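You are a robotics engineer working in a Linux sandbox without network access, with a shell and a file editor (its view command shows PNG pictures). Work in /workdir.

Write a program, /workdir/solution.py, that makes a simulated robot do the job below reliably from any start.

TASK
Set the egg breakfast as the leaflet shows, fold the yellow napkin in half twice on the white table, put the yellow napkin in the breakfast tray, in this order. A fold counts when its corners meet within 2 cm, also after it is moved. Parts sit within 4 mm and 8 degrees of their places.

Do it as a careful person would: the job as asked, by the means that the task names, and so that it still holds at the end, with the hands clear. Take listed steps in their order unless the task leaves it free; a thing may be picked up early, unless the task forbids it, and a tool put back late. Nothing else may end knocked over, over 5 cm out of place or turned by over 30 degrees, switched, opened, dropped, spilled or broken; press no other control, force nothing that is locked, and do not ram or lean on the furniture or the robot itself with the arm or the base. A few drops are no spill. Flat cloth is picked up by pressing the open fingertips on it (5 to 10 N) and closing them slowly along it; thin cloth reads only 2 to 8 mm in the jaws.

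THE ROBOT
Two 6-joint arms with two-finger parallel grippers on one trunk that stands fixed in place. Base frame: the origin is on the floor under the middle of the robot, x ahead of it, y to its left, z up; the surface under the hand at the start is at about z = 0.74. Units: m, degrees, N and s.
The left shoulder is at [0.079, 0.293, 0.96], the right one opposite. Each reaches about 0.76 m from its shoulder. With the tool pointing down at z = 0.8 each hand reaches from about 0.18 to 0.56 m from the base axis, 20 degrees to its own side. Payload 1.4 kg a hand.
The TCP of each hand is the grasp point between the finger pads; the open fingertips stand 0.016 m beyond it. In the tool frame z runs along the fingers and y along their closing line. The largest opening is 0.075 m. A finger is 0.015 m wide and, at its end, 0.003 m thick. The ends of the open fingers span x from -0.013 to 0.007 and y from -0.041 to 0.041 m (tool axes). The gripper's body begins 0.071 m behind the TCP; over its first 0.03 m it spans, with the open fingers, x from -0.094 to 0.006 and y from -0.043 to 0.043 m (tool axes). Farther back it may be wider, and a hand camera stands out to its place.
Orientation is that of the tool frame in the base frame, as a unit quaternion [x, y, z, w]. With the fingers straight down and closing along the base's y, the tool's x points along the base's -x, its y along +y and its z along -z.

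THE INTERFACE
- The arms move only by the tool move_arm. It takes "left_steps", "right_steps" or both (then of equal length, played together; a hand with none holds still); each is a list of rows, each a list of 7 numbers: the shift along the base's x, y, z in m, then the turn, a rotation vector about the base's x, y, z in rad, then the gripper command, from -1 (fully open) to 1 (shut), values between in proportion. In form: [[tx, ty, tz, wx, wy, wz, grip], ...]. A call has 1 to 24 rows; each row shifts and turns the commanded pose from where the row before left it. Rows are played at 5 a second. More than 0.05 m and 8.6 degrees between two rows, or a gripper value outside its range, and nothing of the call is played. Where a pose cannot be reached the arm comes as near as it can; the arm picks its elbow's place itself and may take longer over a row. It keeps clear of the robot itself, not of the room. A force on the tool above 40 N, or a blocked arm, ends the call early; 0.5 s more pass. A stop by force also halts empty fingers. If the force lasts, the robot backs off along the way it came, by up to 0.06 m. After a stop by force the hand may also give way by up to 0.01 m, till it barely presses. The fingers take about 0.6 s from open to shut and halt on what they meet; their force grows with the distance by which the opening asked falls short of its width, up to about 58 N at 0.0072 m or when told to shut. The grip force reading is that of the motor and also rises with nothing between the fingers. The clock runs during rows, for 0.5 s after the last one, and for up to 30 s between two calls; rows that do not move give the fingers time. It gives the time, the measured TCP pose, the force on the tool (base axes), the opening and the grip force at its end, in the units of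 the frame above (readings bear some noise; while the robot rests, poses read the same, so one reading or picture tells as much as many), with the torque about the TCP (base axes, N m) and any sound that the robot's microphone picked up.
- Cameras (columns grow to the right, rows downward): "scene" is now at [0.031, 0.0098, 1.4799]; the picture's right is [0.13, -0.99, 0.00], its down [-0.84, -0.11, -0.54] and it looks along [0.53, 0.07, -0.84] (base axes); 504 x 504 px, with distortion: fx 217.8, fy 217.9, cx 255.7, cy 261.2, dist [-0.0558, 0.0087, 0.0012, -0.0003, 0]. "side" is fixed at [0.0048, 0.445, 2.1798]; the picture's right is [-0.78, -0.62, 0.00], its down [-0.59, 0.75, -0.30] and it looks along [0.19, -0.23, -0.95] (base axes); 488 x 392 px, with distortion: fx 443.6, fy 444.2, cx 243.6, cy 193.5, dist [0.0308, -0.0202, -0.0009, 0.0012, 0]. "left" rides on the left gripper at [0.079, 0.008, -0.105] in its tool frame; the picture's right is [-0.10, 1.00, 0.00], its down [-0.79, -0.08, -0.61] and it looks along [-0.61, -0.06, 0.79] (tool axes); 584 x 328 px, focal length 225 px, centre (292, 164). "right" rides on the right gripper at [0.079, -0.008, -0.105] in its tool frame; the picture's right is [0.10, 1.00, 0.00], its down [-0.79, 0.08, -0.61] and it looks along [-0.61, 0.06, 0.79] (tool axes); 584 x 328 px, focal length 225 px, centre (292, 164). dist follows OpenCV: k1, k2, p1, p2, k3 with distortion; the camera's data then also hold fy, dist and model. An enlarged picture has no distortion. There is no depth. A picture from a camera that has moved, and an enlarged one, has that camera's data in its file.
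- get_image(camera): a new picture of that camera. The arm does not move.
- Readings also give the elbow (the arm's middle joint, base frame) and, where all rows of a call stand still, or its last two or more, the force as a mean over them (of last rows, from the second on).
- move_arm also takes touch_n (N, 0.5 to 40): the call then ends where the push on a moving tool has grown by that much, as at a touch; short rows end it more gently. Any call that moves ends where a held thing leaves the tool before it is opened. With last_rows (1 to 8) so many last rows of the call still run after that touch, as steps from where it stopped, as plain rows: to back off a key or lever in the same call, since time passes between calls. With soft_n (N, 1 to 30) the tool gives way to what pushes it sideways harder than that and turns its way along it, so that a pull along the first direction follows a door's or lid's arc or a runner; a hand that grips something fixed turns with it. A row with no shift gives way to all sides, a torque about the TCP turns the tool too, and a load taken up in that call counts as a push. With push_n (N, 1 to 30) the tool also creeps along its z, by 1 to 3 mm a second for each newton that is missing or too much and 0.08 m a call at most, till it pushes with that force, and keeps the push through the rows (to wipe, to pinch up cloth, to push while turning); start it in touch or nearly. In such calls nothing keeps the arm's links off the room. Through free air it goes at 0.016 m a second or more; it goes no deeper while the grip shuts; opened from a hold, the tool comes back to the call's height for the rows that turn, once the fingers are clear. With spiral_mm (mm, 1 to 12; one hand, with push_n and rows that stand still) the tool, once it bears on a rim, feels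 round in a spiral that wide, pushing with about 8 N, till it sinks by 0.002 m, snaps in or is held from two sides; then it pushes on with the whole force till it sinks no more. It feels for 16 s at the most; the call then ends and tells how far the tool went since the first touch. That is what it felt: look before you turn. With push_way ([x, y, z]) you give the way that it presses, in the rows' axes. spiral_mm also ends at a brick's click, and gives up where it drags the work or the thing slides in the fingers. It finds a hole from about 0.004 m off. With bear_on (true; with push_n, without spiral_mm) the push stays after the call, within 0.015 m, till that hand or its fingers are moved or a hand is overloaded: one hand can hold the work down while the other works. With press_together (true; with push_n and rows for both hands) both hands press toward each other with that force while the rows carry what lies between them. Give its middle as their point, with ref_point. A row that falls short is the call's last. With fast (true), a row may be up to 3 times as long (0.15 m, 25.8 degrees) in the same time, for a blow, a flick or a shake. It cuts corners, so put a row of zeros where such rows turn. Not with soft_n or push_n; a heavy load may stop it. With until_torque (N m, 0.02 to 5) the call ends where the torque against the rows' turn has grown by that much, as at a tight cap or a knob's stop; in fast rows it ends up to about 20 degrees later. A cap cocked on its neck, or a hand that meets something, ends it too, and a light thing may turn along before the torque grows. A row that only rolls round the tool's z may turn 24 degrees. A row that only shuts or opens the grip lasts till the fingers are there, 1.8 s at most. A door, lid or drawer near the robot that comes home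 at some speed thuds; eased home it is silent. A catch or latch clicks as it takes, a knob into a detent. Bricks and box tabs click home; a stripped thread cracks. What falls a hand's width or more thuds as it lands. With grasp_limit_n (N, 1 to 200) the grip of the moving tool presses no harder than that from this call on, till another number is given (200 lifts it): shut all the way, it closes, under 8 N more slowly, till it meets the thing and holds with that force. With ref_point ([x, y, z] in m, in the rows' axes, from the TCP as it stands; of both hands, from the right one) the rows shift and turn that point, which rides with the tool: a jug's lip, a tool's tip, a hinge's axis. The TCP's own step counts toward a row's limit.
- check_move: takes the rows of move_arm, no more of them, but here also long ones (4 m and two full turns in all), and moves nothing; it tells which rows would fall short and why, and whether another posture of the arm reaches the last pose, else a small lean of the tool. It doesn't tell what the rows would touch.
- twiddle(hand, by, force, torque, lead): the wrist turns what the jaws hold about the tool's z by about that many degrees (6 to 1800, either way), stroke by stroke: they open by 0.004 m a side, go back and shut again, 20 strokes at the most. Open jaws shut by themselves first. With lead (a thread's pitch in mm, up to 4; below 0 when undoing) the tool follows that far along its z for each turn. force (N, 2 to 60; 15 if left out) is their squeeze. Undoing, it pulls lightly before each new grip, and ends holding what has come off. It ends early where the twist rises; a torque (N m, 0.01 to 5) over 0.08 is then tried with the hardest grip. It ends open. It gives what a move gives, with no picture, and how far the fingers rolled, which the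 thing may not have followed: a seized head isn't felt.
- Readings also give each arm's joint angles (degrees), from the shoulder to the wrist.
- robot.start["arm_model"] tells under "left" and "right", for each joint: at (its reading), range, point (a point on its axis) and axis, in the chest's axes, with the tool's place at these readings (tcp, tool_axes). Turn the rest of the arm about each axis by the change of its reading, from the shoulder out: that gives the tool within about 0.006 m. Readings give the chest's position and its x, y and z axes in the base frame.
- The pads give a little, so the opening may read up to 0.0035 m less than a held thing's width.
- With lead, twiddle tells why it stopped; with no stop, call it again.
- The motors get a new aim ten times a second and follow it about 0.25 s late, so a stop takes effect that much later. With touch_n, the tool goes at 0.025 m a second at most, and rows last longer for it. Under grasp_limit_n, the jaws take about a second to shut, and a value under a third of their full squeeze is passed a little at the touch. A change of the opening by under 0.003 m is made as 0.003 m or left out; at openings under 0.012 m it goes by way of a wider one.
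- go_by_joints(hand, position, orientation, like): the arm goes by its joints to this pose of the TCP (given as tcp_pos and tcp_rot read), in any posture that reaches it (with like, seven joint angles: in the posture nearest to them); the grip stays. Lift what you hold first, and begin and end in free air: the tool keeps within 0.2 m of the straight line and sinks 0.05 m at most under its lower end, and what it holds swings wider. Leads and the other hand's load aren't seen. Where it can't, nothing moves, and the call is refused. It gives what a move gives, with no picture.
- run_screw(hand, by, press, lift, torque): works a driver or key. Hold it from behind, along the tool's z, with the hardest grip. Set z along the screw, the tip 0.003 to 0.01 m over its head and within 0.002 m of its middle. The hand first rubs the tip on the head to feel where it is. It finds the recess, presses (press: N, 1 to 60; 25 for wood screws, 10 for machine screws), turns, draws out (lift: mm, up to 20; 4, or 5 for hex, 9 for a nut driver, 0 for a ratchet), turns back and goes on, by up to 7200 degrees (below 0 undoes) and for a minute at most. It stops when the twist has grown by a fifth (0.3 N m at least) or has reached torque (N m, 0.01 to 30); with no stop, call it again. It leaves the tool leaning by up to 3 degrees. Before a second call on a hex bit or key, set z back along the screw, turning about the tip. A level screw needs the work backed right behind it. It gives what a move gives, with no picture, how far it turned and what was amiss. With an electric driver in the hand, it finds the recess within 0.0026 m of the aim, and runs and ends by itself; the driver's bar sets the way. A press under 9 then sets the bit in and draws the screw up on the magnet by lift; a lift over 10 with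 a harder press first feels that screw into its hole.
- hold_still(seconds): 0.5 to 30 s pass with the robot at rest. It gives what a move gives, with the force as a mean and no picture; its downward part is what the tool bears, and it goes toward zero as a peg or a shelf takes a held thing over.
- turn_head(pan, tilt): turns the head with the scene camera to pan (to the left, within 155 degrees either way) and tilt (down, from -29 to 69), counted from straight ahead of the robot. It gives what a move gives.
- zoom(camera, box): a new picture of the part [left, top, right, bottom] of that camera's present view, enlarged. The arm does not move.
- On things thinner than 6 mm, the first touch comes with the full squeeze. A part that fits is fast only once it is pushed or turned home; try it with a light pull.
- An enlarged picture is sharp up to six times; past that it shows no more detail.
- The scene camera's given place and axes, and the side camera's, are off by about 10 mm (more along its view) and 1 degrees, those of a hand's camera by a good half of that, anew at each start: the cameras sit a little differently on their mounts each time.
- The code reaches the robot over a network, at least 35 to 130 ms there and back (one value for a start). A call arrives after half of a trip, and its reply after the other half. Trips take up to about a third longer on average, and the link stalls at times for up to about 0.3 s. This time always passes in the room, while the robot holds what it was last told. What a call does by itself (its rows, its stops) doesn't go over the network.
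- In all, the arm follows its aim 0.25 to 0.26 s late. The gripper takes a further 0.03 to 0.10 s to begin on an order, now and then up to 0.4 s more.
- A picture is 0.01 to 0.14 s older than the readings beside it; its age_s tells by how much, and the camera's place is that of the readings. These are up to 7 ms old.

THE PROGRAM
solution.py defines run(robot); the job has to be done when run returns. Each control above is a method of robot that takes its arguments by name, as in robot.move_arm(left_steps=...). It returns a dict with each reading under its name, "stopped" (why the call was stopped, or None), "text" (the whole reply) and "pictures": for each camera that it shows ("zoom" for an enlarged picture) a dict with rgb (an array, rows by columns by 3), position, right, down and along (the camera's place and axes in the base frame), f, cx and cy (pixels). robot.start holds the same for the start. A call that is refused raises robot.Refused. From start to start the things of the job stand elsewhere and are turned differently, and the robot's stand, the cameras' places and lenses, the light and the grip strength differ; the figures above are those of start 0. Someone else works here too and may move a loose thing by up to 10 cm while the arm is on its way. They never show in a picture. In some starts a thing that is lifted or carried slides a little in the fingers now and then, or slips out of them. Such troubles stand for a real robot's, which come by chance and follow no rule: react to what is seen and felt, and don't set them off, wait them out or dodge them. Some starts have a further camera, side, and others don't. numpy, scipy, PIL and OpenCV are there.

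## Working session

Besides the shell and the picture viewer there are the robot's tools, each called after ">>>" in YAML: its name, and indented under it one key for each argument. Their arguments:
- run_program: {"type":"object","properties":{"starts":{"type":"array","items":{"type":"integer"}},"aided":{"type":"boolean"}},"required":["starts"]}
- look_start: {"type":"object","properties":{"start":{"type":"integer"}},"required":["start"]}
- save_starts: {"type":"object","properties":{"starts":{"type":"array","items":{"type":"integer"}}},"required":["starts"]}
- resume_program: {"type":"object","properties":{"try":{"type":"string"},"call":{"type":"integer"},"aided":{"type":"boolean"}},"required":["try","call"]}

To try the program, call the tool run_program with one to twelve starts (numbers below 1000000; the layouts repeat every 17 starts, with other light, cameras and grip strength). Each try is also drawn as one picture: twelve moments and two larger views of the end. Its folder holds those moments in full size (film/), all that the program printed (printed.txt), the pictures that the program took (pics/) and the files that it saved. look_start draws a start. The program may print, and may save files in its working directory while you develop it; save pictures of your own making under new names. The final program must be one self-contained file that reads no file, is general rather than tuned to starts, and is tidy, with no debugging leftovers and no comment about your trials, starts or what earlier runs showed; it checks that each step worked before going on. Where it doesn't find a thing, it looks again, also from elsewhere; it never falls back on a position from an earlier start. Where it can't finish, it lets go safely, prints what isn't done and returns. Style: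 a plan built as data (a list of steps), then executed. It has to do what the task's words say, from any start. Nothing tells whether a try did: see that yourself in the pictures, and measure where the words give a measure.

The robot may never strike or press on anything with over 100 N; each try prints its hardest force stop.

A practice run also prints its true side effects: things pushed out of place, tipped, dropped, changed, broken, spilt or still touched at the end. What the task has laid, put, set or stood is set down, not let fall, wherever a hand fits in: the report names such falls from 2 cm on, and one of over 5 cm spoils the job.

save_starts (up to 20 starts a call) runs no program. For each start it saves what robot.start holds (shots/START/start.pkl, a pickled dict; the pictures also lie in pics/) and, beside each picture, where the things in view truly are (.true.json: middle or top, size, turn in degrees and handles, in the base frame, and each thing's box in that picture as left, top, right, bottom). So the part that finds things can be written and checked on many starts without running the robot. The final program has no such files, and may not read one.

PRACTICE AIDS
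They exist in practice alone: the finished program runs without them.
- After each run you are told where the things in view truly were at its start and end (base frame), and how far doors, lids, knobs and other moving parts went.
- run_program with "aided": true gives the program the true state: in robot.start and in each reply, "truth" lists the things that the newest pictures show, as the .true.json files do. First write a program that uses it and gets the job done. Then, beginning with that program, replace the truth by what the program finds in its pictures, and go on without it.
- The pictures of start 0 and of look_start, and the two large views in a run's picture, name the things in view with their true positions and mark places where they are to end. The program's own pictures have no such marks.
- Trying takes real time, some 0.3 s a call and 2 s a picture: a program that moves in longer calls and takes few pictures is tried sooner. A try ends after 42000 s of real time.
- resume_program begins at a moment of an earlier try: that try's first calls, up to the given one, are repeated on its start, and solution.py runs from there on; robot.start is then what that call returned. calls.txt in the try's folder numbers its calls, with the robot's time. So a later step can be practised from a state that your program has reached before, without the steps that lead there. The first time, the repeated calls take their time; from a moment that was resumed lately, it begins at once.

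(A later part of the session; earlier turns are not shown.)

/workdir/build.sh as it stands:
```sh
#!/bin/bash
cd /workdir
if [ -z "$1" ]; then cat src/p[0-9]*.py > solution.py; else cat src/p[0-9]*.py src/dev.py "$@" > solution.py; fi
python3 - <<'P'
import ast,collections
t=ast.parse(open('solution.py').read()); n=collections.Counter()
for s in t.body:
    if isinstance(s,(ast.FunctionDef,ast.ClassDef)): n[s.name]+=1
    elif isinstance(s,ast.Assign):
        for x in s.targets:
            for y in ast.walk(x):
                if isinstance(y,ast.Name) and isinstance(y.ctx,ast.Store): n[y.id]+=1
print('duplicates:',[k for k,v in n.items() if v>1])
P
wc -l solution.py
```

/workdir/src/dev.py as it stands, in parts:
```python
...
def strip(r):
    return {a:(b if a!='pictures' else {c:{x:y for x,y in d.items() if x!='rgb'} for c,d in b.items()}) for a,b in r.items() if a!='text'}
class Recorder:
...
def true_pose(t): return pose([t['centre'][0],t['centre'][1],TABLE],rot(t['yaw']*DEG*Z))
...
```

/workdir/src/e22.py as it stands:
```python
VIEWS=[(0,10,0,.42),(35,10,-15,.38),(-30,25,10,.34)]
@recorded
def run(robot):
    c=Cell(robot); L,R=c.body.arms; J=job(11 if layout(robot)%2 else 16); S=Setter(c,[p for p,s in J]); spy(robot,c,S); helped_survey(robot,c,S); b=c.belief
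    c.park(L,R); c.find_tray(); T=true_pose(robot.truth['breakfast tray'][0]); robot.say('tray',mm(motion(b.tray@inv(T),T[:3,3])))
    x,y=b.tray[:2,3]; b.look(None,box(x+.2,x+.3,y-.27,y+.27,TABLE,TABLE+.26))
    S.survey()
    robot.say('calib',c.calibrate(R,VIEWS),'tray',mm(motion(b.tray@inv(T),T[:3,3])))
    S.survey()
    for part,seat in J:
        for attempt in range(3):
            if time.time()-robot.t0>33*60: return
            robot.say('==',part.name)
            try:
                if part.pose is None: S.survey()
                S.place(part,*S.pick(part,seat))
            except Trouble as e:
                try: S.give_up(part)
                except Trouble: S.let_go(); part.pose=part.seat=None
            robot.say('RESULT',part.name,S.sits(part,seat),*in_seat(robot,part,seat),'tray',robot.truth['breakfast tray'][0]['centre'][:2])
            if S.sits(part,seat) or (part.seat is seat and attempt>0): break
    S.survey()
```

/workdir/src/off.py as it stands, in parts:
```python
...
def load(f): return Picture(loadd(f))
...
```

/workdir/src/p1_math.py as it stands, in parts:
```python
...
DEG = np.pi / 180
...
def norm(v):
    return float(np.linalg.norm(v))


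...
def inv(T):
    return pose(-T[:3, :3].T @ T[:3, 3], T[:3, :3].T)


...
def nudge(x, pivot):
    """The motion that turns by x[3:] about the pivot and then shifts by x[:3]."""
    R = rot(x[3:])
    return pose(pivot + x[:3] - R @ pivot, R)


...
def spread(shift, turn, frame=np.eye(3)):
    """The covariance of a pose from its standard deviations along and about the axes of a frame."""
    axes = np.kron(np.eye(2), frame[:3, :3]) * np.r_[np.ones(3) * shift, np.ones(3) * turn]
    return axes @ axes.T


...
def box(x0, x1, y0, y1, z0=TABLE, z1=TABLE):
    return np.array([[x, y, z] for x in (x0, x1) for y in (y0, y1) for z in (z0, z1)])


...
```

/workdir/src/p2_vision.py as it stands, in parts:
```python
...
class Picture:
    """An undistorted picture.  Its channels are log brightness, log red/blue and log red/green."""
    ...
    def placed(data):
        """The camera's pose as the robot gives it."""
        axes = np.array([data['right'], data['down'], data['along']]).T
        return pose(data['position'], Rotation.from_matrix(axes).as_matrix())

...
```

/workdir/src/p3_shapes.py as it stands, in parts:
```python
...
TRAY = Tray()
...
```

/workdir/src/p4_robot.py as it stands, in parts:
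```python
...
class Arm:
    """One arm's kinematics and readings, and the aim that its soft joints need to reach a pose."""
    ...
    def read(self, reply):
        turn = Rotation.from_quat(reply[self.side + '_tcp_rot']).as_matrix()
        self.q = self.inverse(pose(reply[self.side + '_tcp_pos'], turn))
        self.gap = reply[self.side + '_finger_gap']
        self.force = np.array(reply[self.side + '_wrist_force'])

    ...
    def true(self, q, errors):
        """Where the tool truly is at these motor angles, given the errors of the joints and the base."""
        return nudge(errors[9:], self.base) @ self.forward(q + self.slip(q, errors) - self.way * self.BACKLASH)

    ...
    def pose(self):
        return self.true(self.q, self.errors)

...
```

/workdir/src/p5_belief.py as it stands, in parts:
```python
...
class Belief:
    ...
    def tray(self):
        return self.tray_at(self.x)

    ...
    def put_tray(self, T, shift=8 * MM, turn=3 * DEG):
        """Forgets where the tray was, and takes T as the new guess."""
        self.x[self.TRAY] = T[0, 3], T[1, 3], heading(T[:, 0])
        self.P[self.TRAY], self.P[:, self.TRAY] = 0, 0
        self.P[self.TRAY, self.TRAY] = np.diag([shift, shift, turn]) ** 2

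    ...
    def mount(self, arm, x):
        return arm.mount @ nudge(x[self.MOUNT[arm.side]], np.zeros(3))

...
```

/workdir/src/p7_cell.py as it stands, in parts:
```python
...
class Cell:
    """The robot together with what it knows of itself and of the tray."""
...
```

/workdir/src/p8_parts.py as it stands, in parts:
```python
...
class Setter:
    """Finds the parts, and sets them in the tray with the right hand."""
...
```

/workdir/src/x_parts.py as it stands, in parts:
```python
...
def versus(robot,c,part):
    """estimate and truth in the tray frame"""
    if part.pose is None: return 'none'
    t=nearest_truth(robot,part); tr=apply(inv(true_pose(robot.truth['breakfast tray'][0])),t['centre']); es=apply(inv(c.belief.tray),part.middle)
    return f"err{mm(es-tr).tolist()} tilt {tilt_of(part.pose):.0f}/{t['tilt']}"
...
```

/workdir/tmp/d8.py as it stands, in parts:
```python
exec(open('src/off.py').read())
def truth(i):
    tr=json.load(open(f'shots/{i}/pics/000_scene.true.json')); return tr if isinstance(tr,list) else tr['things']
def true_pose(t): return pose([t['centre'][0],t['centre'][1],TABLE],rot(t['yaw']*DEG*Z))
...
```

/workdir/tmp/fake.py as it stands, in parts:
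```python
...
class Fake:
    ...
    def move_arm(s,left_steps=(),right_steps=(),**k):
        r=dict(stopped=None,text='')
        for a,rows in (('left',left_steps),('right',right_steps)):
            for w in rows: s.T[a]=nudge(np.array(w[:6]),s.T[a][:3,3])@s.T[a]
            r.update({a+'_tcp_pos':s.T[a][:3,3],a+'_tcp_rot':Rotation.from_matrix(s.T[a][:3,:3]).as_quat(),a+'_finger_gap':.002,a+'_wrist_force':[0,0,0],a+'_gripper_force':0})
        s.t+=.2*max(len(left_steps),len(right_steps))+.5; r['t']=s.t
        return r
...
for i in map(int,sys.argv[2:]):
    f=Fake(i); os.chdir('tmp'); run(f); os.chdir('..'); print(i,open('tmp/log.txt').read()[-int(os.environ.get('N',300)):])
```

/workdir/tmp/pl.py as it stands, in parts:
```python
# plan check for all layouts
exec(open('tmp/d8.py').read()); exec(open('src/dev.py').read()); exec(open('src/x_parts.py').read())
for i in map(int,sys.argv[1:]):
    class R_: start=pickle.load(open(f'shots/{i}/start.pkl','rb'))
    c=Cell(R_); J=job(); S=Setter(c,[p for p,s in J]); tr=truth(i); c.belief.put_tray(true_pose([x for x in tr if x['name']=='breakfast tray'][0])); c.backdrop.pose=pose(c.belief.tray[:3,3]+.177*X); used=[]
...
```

```bash
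cd /workdir && cat > tmp/fakep.py <<'P'
# dry run of the parts code: ideal kinematics, blank pictures, fits return their prior
import sys,os
exec(open('src/off.py').read()); exec(open('src/dev.py').read()); exec(open('src/x_parts.py').read()); exec(open(sys.argv[1]).read())
class Fake:
    class Refused(Exception): pass
    def __init__(s,i):
        s.start=pickle.load(open(f'shots/{i}/start.pkl','rb')); tr=json.load(open(f'shots/{i}/pics/000_scene.true.json')); s.start['truth']=tr if isinstance(tr,list) else tr['things']
        s.T={a:pose(s.start[a+'_tcp_pos'],Rotation.from_quat(s.start[a+'_tcp_rot']).as_matrix()) for a in ('left','right')}; s.t=0; s.gap={'left':.075,'right':.075}
        s.mount={a:inv(s.T[a])@Picture.placed(s.start['pictures'][a]) for a in s.T}
    def move_arm(s,left_steps=(),right_steps=(),**k):
        r=dict(stopped=None,text='')
        for a,rows in (('left',left_steps),('right',right_steps)):
            assert len(rows)<=24
            for w in rows:
                assert norm(w[:3])<=.05 and norm(w[3:6])<=8.6*DEG
                s.T[a]=nudge(np.array(w[:6]),s.T[a][:3,3])@s.T[a]; g=(1-w[6])/2*.075; s.gap[a]=g if g>0 else min(s.gap[a],WIDTH[0])
            r.update({a+'_tcp_pos':s.T[a][:3,3],a+'_tcp_rot':Rotation.from_matrix(s.T[a][:3,:3]).as_quat(),a+'_finger_gap':s.gap[a],a+'_wrist_force':[0,0,0],a+'_gripper_force':0})
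        s.t+=.2*max(len(left_steps),len(right_steps))+.5; r['t']=s.t
        return r
    def get_image(s,camera):
        d=dict(s.start['pictures'][camera])
        if camera in s.T: C=s.T[camera]@s.mount[camera]; d.update(position=C[:3,3],right=C[:3,0],down=C[:3,1],along=C[:3,2])
        return dict(pictures={camera:d})
    def zoom(s,camera,box):
        d=s.get_image(camera)['pictures'][camera]; k=d['rgb'].shape[1]/(box[2]-box[0]); d.update(f=d['f']*k,cx=(d['cx']-box[0])*k,cy=(d['cy']-box[1])*k); return dict(pictures={'zoom':d})
WIDTH=[0]
Fit0=Fit
class Fit(Fit0):
    def __init__(s,shape,pictures,T,cov,within,pivot=None,x=np.zeros(6)):
        Fit0.__init__(s,shape,pictures,T,cov,within,pivot,x); s.x=np.zeros(6); s.pose=T; s.support=.8*(T[2,2]>.9 or shape is TRAY or isinstance(shape,(Fingers,Sunk)) or 1>0)+.1*T[2,2]; s.count=100; s.strain=0; s.covariance=np.linalg.inv(np.linalg.inv(cov)+np.linalg.inv(spread(.001,.01)))
def find_tray(s):
    s.belief.put_tray(true_pose(s.body.robot.truth['breakfast tray'][0])); s.backdrop.pose=pose(s.belief.tray[:3,3]+.177*X); s.white=np.zeros(3)
Cell.find_tray=find_tray
Setter.search=lambda s,p:None
op=Setter.opening
def opening(s,part): WIDTH[0]=part.shape.width-.001; return op(s,part)
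Setter.opening=opening
Arm.give=lambda s,q,p:np.zeros(6)
Arm.learn=lambda s,b:None
Arm.FRICTION=Arm.FRICTION*1e-3; Arm.BACKLASH=Arm.BACKLASH*0
for i in map(int,sys.argv[2:]):
    f=Fake(i); os.chdir('tmp'); run(f); os.chdir('..'); print(i,open('tmp/log.txt').read()[-int(os.environ.get('N',300)):])
P
N=7000 python3 tmp/fakep.py src/e22.py 0 2>&1 | cut -c1-170
```

```text
0 6 t=182 r=28] survey [(0.7, 0, 0, ''), (0.7, 0, 0, ''), (0.7, 0, 0, ''), (0.7, 0, 0, ''), (1.0, 0, 0, ''), (1.0, 0, 0, ''), (1.0, 0, 0, '')] WRONG [('egg cup', None), (
[149 t=188 r=29]   inspect [0.9]  err[0.0, 0.0, 0.0] tilt 0/0 
[151 t=190 r=30]   follow [0.9]  err[0.0, 0.0, 0.0] tilt 0/0 tool[1.8, -0.4, 16.6]
[153 t=191 r=30]   follow [0.9]  err[0.0, 0.0, 0.0] tilt 0/0 tool[-0.0, -0.4, 8.0]
[154 t=192 r=30] TROUBLE pick the pepper shaker is not in the fingers
[156 t=195 r=30]  done give_up
[156 t=195 r=30] RESULT pepper shaker False [233.0, -4.9, -1.3] 0 5 tray [0.46, -0.02]
[156 t=195 r=30] == pepper shaker
[160 t=200 r=30] survey [(0.7, 0, 0, ''), (0.7, 0, 0, ''), (0.7, 0, 0, ''), (0.7, 0, 0, ''), (1.0, 0, 0, ''), (1.0, 0, 0, ''), (1.0, 0, 0, '')] WRONG [('egg cup', None), 
[163 t=205 r=32]   inspect [0.9]  err[0.0, 0.0, 0.0] tilt 0/0 
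[165 t=207 r=32]   follow [0.9]  err[0.0, 0.0, 0.0] tilt 0/0 tool[1.8, -0.4, 16.6]
[167 t=208 r=32]   follow [0.9]  err[0.0, 0.0, 0.0] tilt 0/0 tool[-0.0, -0.4, 8.0]
[168 t=209 r=32] TROUBLE pick the pepper shaker is not in the fingers
[170 t=213 r=32]  done give_up
[170 t=213 r=32] RESULT pepper shaker False [233.0, -4.9, -1.3] 0 5 tray [0.46, -0.02]
[170 t=213 r=32] == brown boiled egg
[174 t=217 r=33]   inspect [0.9, 0.8, 0.8, 0.8]  err[0.0, 0.0, 0.0] tilt 0/0 
[176 t=219 r=34]   follow [0.9]  err[0.0, 0.0, 0.0] tilt 0/0 tool[3.7, -0.1, 17.9]
[178 t=220 r=34]   follow [0.9]  err[0.0, 0.0, 0.0] tilt 0/0 tool[1.0, 0.1, 10.0]
[179 t=221 r=34] TROUBLE pick the brown boiled egg is not in the fingers
[181 t=225 r=35]  done give_up
[181 t=225 r=35] RESULT brown boiled egg False [433.7, -45.8, -33.1] 0 -67 tray [0.46, -0.02]
[181 t=225 r=35] == brown boiled egg
[185 t=229 r=35] survey [(0.7, 0, 0, ''), (0.7, 0, 0, ''), (0.7, 0, 0, ''), (0.7, 0, 0, ''), (0.7, 0, 0, ''), (1.0, 0, 0, ''), (1.0, 0, 0, '')] WRONG [('egg cup', None), 
[188 t=234 r=36]   inspect [0.9, 0.8, 0.8, 0.8]  err[0.0, 0.0, 0.0] tilt 0/0 
[190 t=236 r=37]   follow [0.9]  err[0.0, 0.0, 0.0] tilt 0/0 tool[3.7, -0.1, 17.9]
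[192 t=237 r=37]   follow [0.9]  err[0.0, 0.0, 0.0] tilt 0/0 tool[1.0, 0.1, 10.0]
[193 t=238 r=37] TROUBLE pick the brown boiled egg is not in the fingers
[195 t=242 r=37]  done give_up
[195 t=242 r=37] RESULT brown boiled egg False [433.7, -45.8, -33.1] 0 -67 tray [0.46, -0.02]
[195 t=242 r=37] == brown boiled egg
[199 t=246 r=37] survey [(0.7, 0, 0, ''), (0.7, 0, 0, ''), (0.7, 0, 0, ''), (0.7, 0, 0, ''), (0.7, 0, 0, ''), (1.0, 0, 0, ''), (1.0, 0, 0, '')] WRONG [('egg cup', None), 
[202 t=251 r=38]   inspect [0.9, 0.8, 0.8, 0.8]  err[0.0, 0.0, 0.0] tilt 0/0 
[204 t=253 r=39]   follow [0.9]  err[0.0, 0.0, 0.0] tilt 0/0 tool[3.7, -0.1, 17.9]
[206 t=254 r=39]   follow [0.9]  err[0.0, 0.0, 0.0] tilt 0/0 tool[1.0, 0.1, 10.0]
[207 t=255 r=39] TROUBLE pick the brown boiled egg is not in the fingers
[209 t=258 r=39]  done give_up
[209 t=258 r=39] RESULT brown boiled egg False [433.7, -45.8, -33.1] 0 -67 tray [0.46, -0.02]
[209 t=258 r=39] == white boiled egg
[213 t=263 r=41]   inspect [0.9, 0.8, 0.8, 0.8]  err[0.0, 0.0, 0.0] tilt 0/0 
[215 t=265 r=42]   follow [0.9]  err[0.0, 0.0, 0.0] tilt 0/0 tool[2.8, 0.1, 18.6]
[217 t=266 r=42]   follow [0.9]  err[0.0, 0.0, 0.0] tilt 0/0 tool[1.0, 0.3, 10.0]
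[218 t=267 r=42] TROUBLE pick the white boiled egg is not in the fingers
[220 t=270 r=42]  done give_up
[220 t=270 r=42] RESULT white boiled egg False [115.1, -85.7, -25.1] 0 5 tray [0.46, -0.02]
[220 t=270 r=42] == white boiled egg
[224 t=275 r=42] survey [(0.7, 0, 0, ''), (0.7, 0, 0, ''), (0.7, 0, 0, ''), (0.7, 0, 0, ''), (0.7, 0, 0, ''), (0.7, 0, 0, ''), (1.0, 0, 0, '')] WRONG [('egg cup', None), 
[227 t=281 r=43]   inspect [0.9, 0.8, 0.8, 0.8]  err[0.0, 0.0, 0.0] tilt 0/0 
[229 t=283 r=44]   follow [0.9]  err[0.0, 0.0, 0.0] tilt 0/0 tool[2.8, 0.2, 18.6]
[231 t=284 r=44]   follow [0.9]  err[0.0, 0.0, 0.0] tilt 0/0 tool[1.0, 0.2, 10.0]
[232 t=285 r=44] TROUBLE pick the white boiled egg is not in the fingers
[234 t=289 r=44]  done give_up
[234 t=289 r=44] RESULT white boiled egg False [115.1, -85.7, -25.1] 0 5 tray [0.46, -0.02]
[234 t=289 r=44] == white boiled egg
[238 t=294 r=45] survey [(0.7, 0, 0, ''), (0.7, 0, 0, ''), (0.7, 0, 0, ''), (0.7, 0, 0, ''), (0.7, 0, 0, ''), (0.7, 0, 0, ''), (1.0, 0, 0, '')] WRONG [('egg cup', None), 
[241 t=299 r=46]   inspect [0.9, 0.8, 0.8, 0.8]  err[0.0, 0.0, 0.0] tilt 0/0 
[243 t=301 r=47]   follow [0.9]  err[0.0, 0.0, 0.0] tilt 0/0 tool[2.8, 0.2, 18.6]
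[245 t=302 r=47]   follow [0.9]  err[0.0, 0.0, 0.0] tilt 0/0 tool[1.0, 0.2, 10.0]
[246 t=303 r=47] TROUBLE pick the white boiled egg is not in the fingers
[248 t=307 r=47]  done give_up
[248 t=307 r=47] RESULT white boiled egg False [115.1, -85.7, -25.1] 0 5 tray [0.46, -0.02]
[248 t=307 r=47] == wooden egg spoon
[252 t=312 r=48]   inspect [0.9]  err[0.0, 0.0, 0.0] tilt 0/0 
[254 t=314 r=48]   follow [0.9]  err[0.0, 0.0, 0.0] tilt 0/0 tool[2.6, -0.0, 20.2]
[256 t=315 r=48]   follow [0.9]  err[0.0, 0.0, 0.0] tilt 0/0 tool[1.1, -0.0, 11.5]
[257 t=316 r=48] picked gap 9.0 tilt 24 q [3, 20, 135, 24, 24, -87] place q [27, 69, 45, 53, 20, -55] 
[260 t=323 r=48]   sight [0.9] T0.90 err[-246.6, 182.5, 27.5] tilt 0/0 off[-0.0, -0.1, 25.0] 0.0d held[1.1, -0.0, 11.5] F[0, 0, 0] true[246.7, -182.5, -2.5]
[262 t=325 r=48]   sight [0.9] T0.90 err[-246.6, 182.6, 11.5] tilt 0/0 off[0.0, -0.1, 9.0] 0.0d held[1.1, 0.0, 11.5] F[0, 0, 0] true[246.7, -182.5, -2.5]
[263 t=326 r=48]  done lower
[264 t=326 r=48]   sight [0.9] T0.90 err[-246.6, 182.6, 2.5] tilt 0/0 off[0.0, -0.1, -0.0] 0.0d held[1.1, 0.0, 11.5] F[0, 0, 0] true[246.7, -182.5, -2.5]
[267 t=330 r=48]   check [0.9] T0.90 err[-246.7, 182.5, 2.5] tilt 0/0 
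[267 t=330 r=48]  done place
[267 t=330 r=48] RESULT wooden egg spoon True [246.7, -182.5, -2.5] 0 5 tray [0.46, -0.02]
[272 t=339 r=49] survey [(0.7, 0, 0, ''), (0.7, 0, 0, ''), (0.7, 0, 0, ''), (0.7, 0, 0, ''), (0.7, 0, 0, ''), (0.7, 0, 0, ''), (0.9, 306, 0, 'S')] WRONG [('egg cup', None
```

```bash
cd /workdir && sed -i 's/s.gap\[a\]=g if g>0 else min(s.gap\[a\],WIDTH\[0\])/s.gap[a]=max(g,WIDTH[0])/' tmp/fakep.py && N=17000 python3 tmp/fakep.py src/e22.py 0 2>&1 | cut -c1-150 | head -90
```

```text
0 [2 t=6 r=0] tray [-0.  0.  0.  0.  0.  0.]
[5 t=6 r=1] survey [(1.0, 0, 0, ''), (1.0, 0, 0, ''), (1.0, 0, 0, ''), (1.0, 0, 0, ''), (1.0, 0, 0, ''), (1.0, 0, 0, ''), (1.0, 0, 0, '')] WRONG [('eg
[12 t=18 r=2] calib 3 tray [-0.  0.  0.  0.  0.  0.]
[15 t=23 r=2] survey [(1.0, 0, 0, ''), (1.0, 0, 0, ''), (1.0, 0, 0, ''), (1.0, 0, 0, ''), (1.0, 0, 0, ''), (1.0, 0, 0, ''), (1.0, 0, 0, '')] WRONG [('
[15 t=23 r=2] == egg cup
[18 t=29 r=4]   inspect [0.9]  err[0.0, 0.0, 0.0] tilt 0/0 
[20 t=31 r=5]   follow [0.9]  err[0.0, 0.0, 0.0] tilt 0/0 tool[2.7, -0.0, 15.9]
[22 t=32 r=5]   follow [0.9]  err[0.0, 0.0, 0.0] tilt 0/0 tool[0.0, -0.1, 8.0]
[23 t=33 r=5] picked gap 46.2 tilt 46 q [13, 18, 150, -34, -1, 1] place q [32, 65, 58, 11, 3, -3] 
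[26 t=40 r=5]   sight [0.9] T0.90 err[-289.9, 160.4, 27.7] tilt 0/0 off[-0.0, -0.0, 26.0] 0.0d held[0.0, 0.0, 8.0] F[0, 0, 0] true[289.9, -160.4, -1.8
[28 t=42 r=5]   sight [0.9] T0.90 err[-291.9, 162.6, 15.2] tilt 8/0 off[4.8, 3.3, 13.7] 8.0d held[0.0, 0.0, 8.0] F[0, 0, 0] true[289.9, -160.4, -1.8]
[29 t=45 r=5]  done wedge
[30 t=45 r=5]   sight [0.9] T0.90 err[-290.0, 160.3, 1.7] tilt 0/0 off[-0.1, 0.1, -0.0] 0.0d held[0.0, 0.0, 8.0] F[0, 0, 0] true[289.9, -160.4, -1.8]
[33 t=49 r=5]   check [0.9] T0.90 err[-289.9, 160.4, 1.8] tilt 0/0 
[33 t=49 r=5]  done place
[33 t=49 r=5] RESULT egg cup True [289.9, -160.4, -1.8] 0 5 tray [0.46, -0.02]
[33 t=49 r=5] == egg cup
[37 t=55 r=6]   inspect [0.9]  err[0.0, 0.0, 0.0] tilt 0/0 
[39 t=57 r=7]   follow [0.9]  err[0.0, 0.0, 0.0] tilt 0/0 tool[1.8, 0.1, 16.6]
[41 t=58 r=7]   follow [0.9]  err[0.0, 0.0, 0.0] tilt 0/0 tool[0.0, -0.1, 8.0]
[42 t=59 r=7] picked gap 46.2 tilt 28 q [-17, 25, 124, 2, 2, -5] place q [19, 56, 67, 29, 2, -5] 
[45 t=66 r=8]   sight [0.9] T0.90 err[-121.9, 160.4, 27.7] tilt 0/0 off[-0.0, -0.0, 26.0] 0.0d held[0.0, 0.0, 8.0] F[0, 0, 0] true[121.9, -160.4, -1.8
[47 t=67 r=8]   sight [0.9] T0.90 err[-123.3, 163.0, 15.2] tilt 8/0 off[5.4, 2.0, 13.7] 8.0d held[0.0, -0.0, 8.0] F[0, 0, 0] true[121.9, -160.4, -1.8]
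[48 t=71 r=8]  done wedge
[49 t=71 r=8]   sight [0.9] T0.90 err[-122.0, 160.4, 1.7] tilt 0/0 off[-0.1, 0.1, -0.0] 0.0d held[0.0, -0.0, 8.0] F[0, 0, 0] true[121.9, -160.4, -1.8]
[52 t=75 r=8]   check [0.9] T0.90 err[-121.9, 160.4, 1.8] tilt 0/0 
[52 t=75 r=8]  done place
[52 t=75 r=8] RESULT egg cup True [121.9, -160.4, -1.8] 0 5 tray [0.46, -0.02]
[52 t=75 r=8] == salt shaker
[56 t=79 r=9]   inspect [0.9]  err[0.0, 0.0, 0.0] tilt 0/0 
[58 t=81 r=11]   follow [0.9]  err[0.0, 0.0, 0.0] tilt 0/0 tool[2.2, -0.1, 16.3]
[60 t=82 r=11]   follow [0.9]  err[0.0, 0.0, 0.0] tilt 0/0 tool[-0.0, 0.3, 8.0]
[61 t=83 r=11] picked gap 31.0 tilt 35 q [8, 42, 98, 6, 2, -3] place q [28, 65, 52, 28, 5, -7] 
[63 t=88 r=11]   sight [0.9] T0.90 err[-220.2, 10.9, 27.3] tilt 0/0 off[-0.0, 0.0, 26.0] 0.0d held[-0.0, -0.0, 8.0] F[0, 0, 0] true[220.2, -10.9, -1.3
[65 t=89 r=11]   sight [0.9] T0.90 err[-221.6, 12.5, 14.3] tilt 8/0 off[5.0, 3.0, 13.2] 8.0d held[-0.0, -0.0, 8.0] F[0, 0, 0] true[220.2, -10.9, -1.3]
[66 t=93 r=11]  done wedge
[67 t=93 r=12]   sight [0.9] T0.90 err[-220.3, 10.9, 1.3] tilt 0/0 off[-0.0, 0.1, -0.0] 0.0d held[-0.0, -0.0, 8.0] F[0, 0, 0] true[220.2, -10.9, -1.3]
[70 t=97 r=12]   check [0.9] T0.90 err[-220.2, 10.9, 1.3] tilt 0/0 
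[70 t=97 r=12]  done place
[70 t=97 r=12] RESULT salt shaker True [220.2, -10.9, -1.3] 0 5 tray [0.46, -0.02]
[70 t=97 r=12] == pepper shaker
[74 t=102 r=13]   inspect [0.9]  err[0.0, 0.0, 0.0] tilt 0/0 
[76 t=104 r=14]   follow [0.9]  err[0.0, 0.0, 0.0] tilt 0/0 tool[1.8, -0.2, 16.6]
[78 t=105 r=15]   follow [0.9]  err[0.0, 0.0, 0.0] tilt 0/0 tool[-0.0, -0.3, 8.0]
[79 t=106 r=15] picked gap 31.0 tilt 28 q [1, 45, 89, 18, 0, 1] place q [23, 65, 51, 37, 6, -11] 
[81 t=110 r=15]   sight [0.9] T0.90 err[-233.0, 4.9, 27.3] tilt 0/0 off[-0.0, 0.0, 26.0] 0.0d held[-0.0, 0.0, 8.0] F[0, 0, 0] true[233.0, -4.9, -1.3]
[83 t=112 r=15]   sight [0.9] T0.90 err[-233.9, 6.7, 14.3] tilt 8/0 off[5.4, 2.3, 13.2] 8.0d held[-0.0, 0.0, 8.0] F[0, 0, 0] true[233.0, -4.9, -1.3]
[84 t=116 r=15]  done wedge
[85 t=116 r=15]   sight [0.9] T0.90 err[-233.0, 4.9, 1.3] tilt 0/0 off[-0.0, 0.0, -0.0] 0.0d held[-0.0, -0.0, 8.0] F[0, 0, 0] true[233.0, -4.9, -1.3]
[88 t=119 r=16]   check [0.9] T0.90 err[-233.0, 4.9, 1.3] tilt 0/0 
[88 t=119 r=16]  done place
[88 t=119 r=16] RESULT pepper shaker True [233.0, -4.9, -1.3] 0 5 tray [0.46, -0.02]
[88 t=119 r=16] == brown boiled egg
[92 t=125 r=17]   inspect [0.9, 0.8, 0.8, 0.8]  err[0.0, 0.0, 0.0] tilt 0/0 
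[94 t=127 r=18]   follow [0.9]  err[0.0, 0.0, 0.0] tilt 0/0 tool[3.7, -0.1, 17.9]
[96 t=128 r=18]   follow [0.9]  err[0.0, 0.0, 0.0] tilt 0/0 tool[1.0, 0.1, 10.0]
[97 t=129 r=18] picked gap 42.2 tilt 46 q [-9, 34, 126, -25, -2, 2] place q [32, 63, 58, 13, 3, -3] 
[100 t=136 r=18]   sight [0.9] T0.90 err[-433.7, 45.8, 57.0] tilt 0/0 off[-0.0, -0.0, 24.0] 0.0d held[1.0, -0.0, 10.0] F[0, 0, 0] true[433.7, -45.8, -
[102 t=137 r=18]   sight [0.9] T0.90 err[-433.7, 45.8, 41.0] tilt 0/0 off[-0.0, 0.0, 8.0] 0.0d held[1.0, -0.0, 10.0] F[0, 0, 0] true[433.7, -45.8, -33
[103 t=139 r=18]  done lower
[104 t=139 r=18]   sight [0.9] T0.90 err[-433.7, 45.8, 33.0] tilt 0/0 off[-0.0, 0.0, -0.0] 0.0d held[1.0, -0.0, 10.0] F[0, 0, 0] true[433.7, -45.8, -3
[107 t=142 r=18]   check [0.9] T0.90 err[-433.7, 45.8, 33.1] tilt 0/0 
[107 t=142 r=18]  done place
[107 t=142 r=18] RESULT brown boiled egg True [433.7, -45.8, -33.1] 0 -67 tray [0.46, -0.02]
[107 t=142 r=18] == white boiled egg
[110 t=146 r=20]   inspect [0.9, 0.8, 0.8, 0.8]  err[0.0, 0.0, 0.0] tilt 0/0 
[112 t=148 r=21]   follow [0.9]  err[0.0, 0.0, 0.0] tilt 0/0 tool[2.8, 0.1, 18.6]
[114 t=149 r=21]   follow [0.9]  err[0.0, 0.0, 0.0] tilt 0/0 tool[1.0, 0.3, 10.0]
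[115 t=150 r=21] picked gap 42.2 tilt 28 q [10, 33, 111, 7, 1, -2] place q [19, 55, 66, 32, 2, -5] 
[117 t=154 r=22]   sight [0.9] T0.90 err[-115.1, 85.7, 49.0] tilt 0/0 off[-0.0, 0.0, 24.0] 0.0d held[1.0, 0.0, 10.0] F[0, 0, 0] true[115.1, -85.7, -25
[119 t=155 r=22]   sight [0.9] T0.90 err[-115.1, 85.7, 33.0] tilt 0/0 off[-0.0, 0.0, 8.0] 0.0d held[1.0, -0.0, 10.0] F[0, 0, 0] true[115.1, -85.7, -25
[120 t=157 r=22]  done lower
[121 t=157 r=22]   sight [0.9] T0.90 err[-115.1, 85.7, 25.0] tilt 0/0 off[-0.0, 0.0, -0.0] 0.0d held[1.0, -0.0, 10.0] F[0, 0, 0] true[115.1, -85.7, -2
[124 t=160 r=22]   check [0.9] T0.90 err[-115.1, 85.7, 25.1] tilt 0/0 
[124 t=160 r=22]  done place
[124 t=160 r=22] RESULT white boiled egg True [115.1, -85.7, -25.1] 0 5 tray [0.46, -0.02]
[124 t=160 r=22] == wooden egg spoon
[127 t=165 r=23]   inspect [0.9]  err[0.0, 0.0, 0.0] tilt 0/0 
[129 t=167 r=23]   follow [0.9]  err[0.0, 0.0, 0.0] tilt 0/0 tool[2.6, -0.0, 20.2]
[131 t=168 r=23]   follow [0.9]  err[0.0, 0.0, 0.0] tilt 0/0 tool[1.1, -0.0, 11.5]
[132 t=169 r=23] picked gap 9.0 tilt 24 q [3, 20, 135, 24, 24, -87] place q [27, 69, 45, 53, 20, -55] 
[135 t=175 r=23]   sight [0.9] T0.90 err[-246.6, 182.5, 27.5] tilt 0/0 off[-0.0, -0.1, 25.0] 0.0d held[1.1, -0.0, 11.5] F[0, 0, 0] true[246.7, -182.5,
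[137 t=176 r=23]   sight [0.9] T0.90 err[-246.6, 182.6, 11.5] tilt 0/0 off[0.0, -0.1, 9.0] 0.0d held[1.1, 0.0, 11.5] F[0, 0, 0] true[246.7, -182.5, -2
[138 t=178 r=23]  done lower
[139 t=178 r=23]   sight [0.9] T0.90 err[-246.6, 182.6, 2.5] tilt 0/0 off[0.0, -0.1, -0.0] 0.0d held[1.1, -0.0, 11.5] F[0, 0, 0] true[246.7, -182.5, -
[142 t=181 r=23]   check [0.9] T0.90 err[-246.7, 182.5, 2.5] tilt 0/0 
[142 t=181 r=23]  done place
[142 t=181 r=23] RESULT wooden egg spoon True [246.7, -182.5, -2.5] 0 5 tray [0.46, -0.02]
[147 t=191 r=24] survey [(0.9, 331, 0, 'S'), (0.9, 201, 0, 'S'), (0.9, 220, 0, 'S'), (0.9, 233, 0, 'S'), (0.9, 437, 0, 'S'), (0.9, 145, 0, 'S'), (0.9,
```

```bash
cd /workdir && ./build.sh src/x_parts.py src/e22.py
```

```text
duplicates: []
1711 solution.py
```

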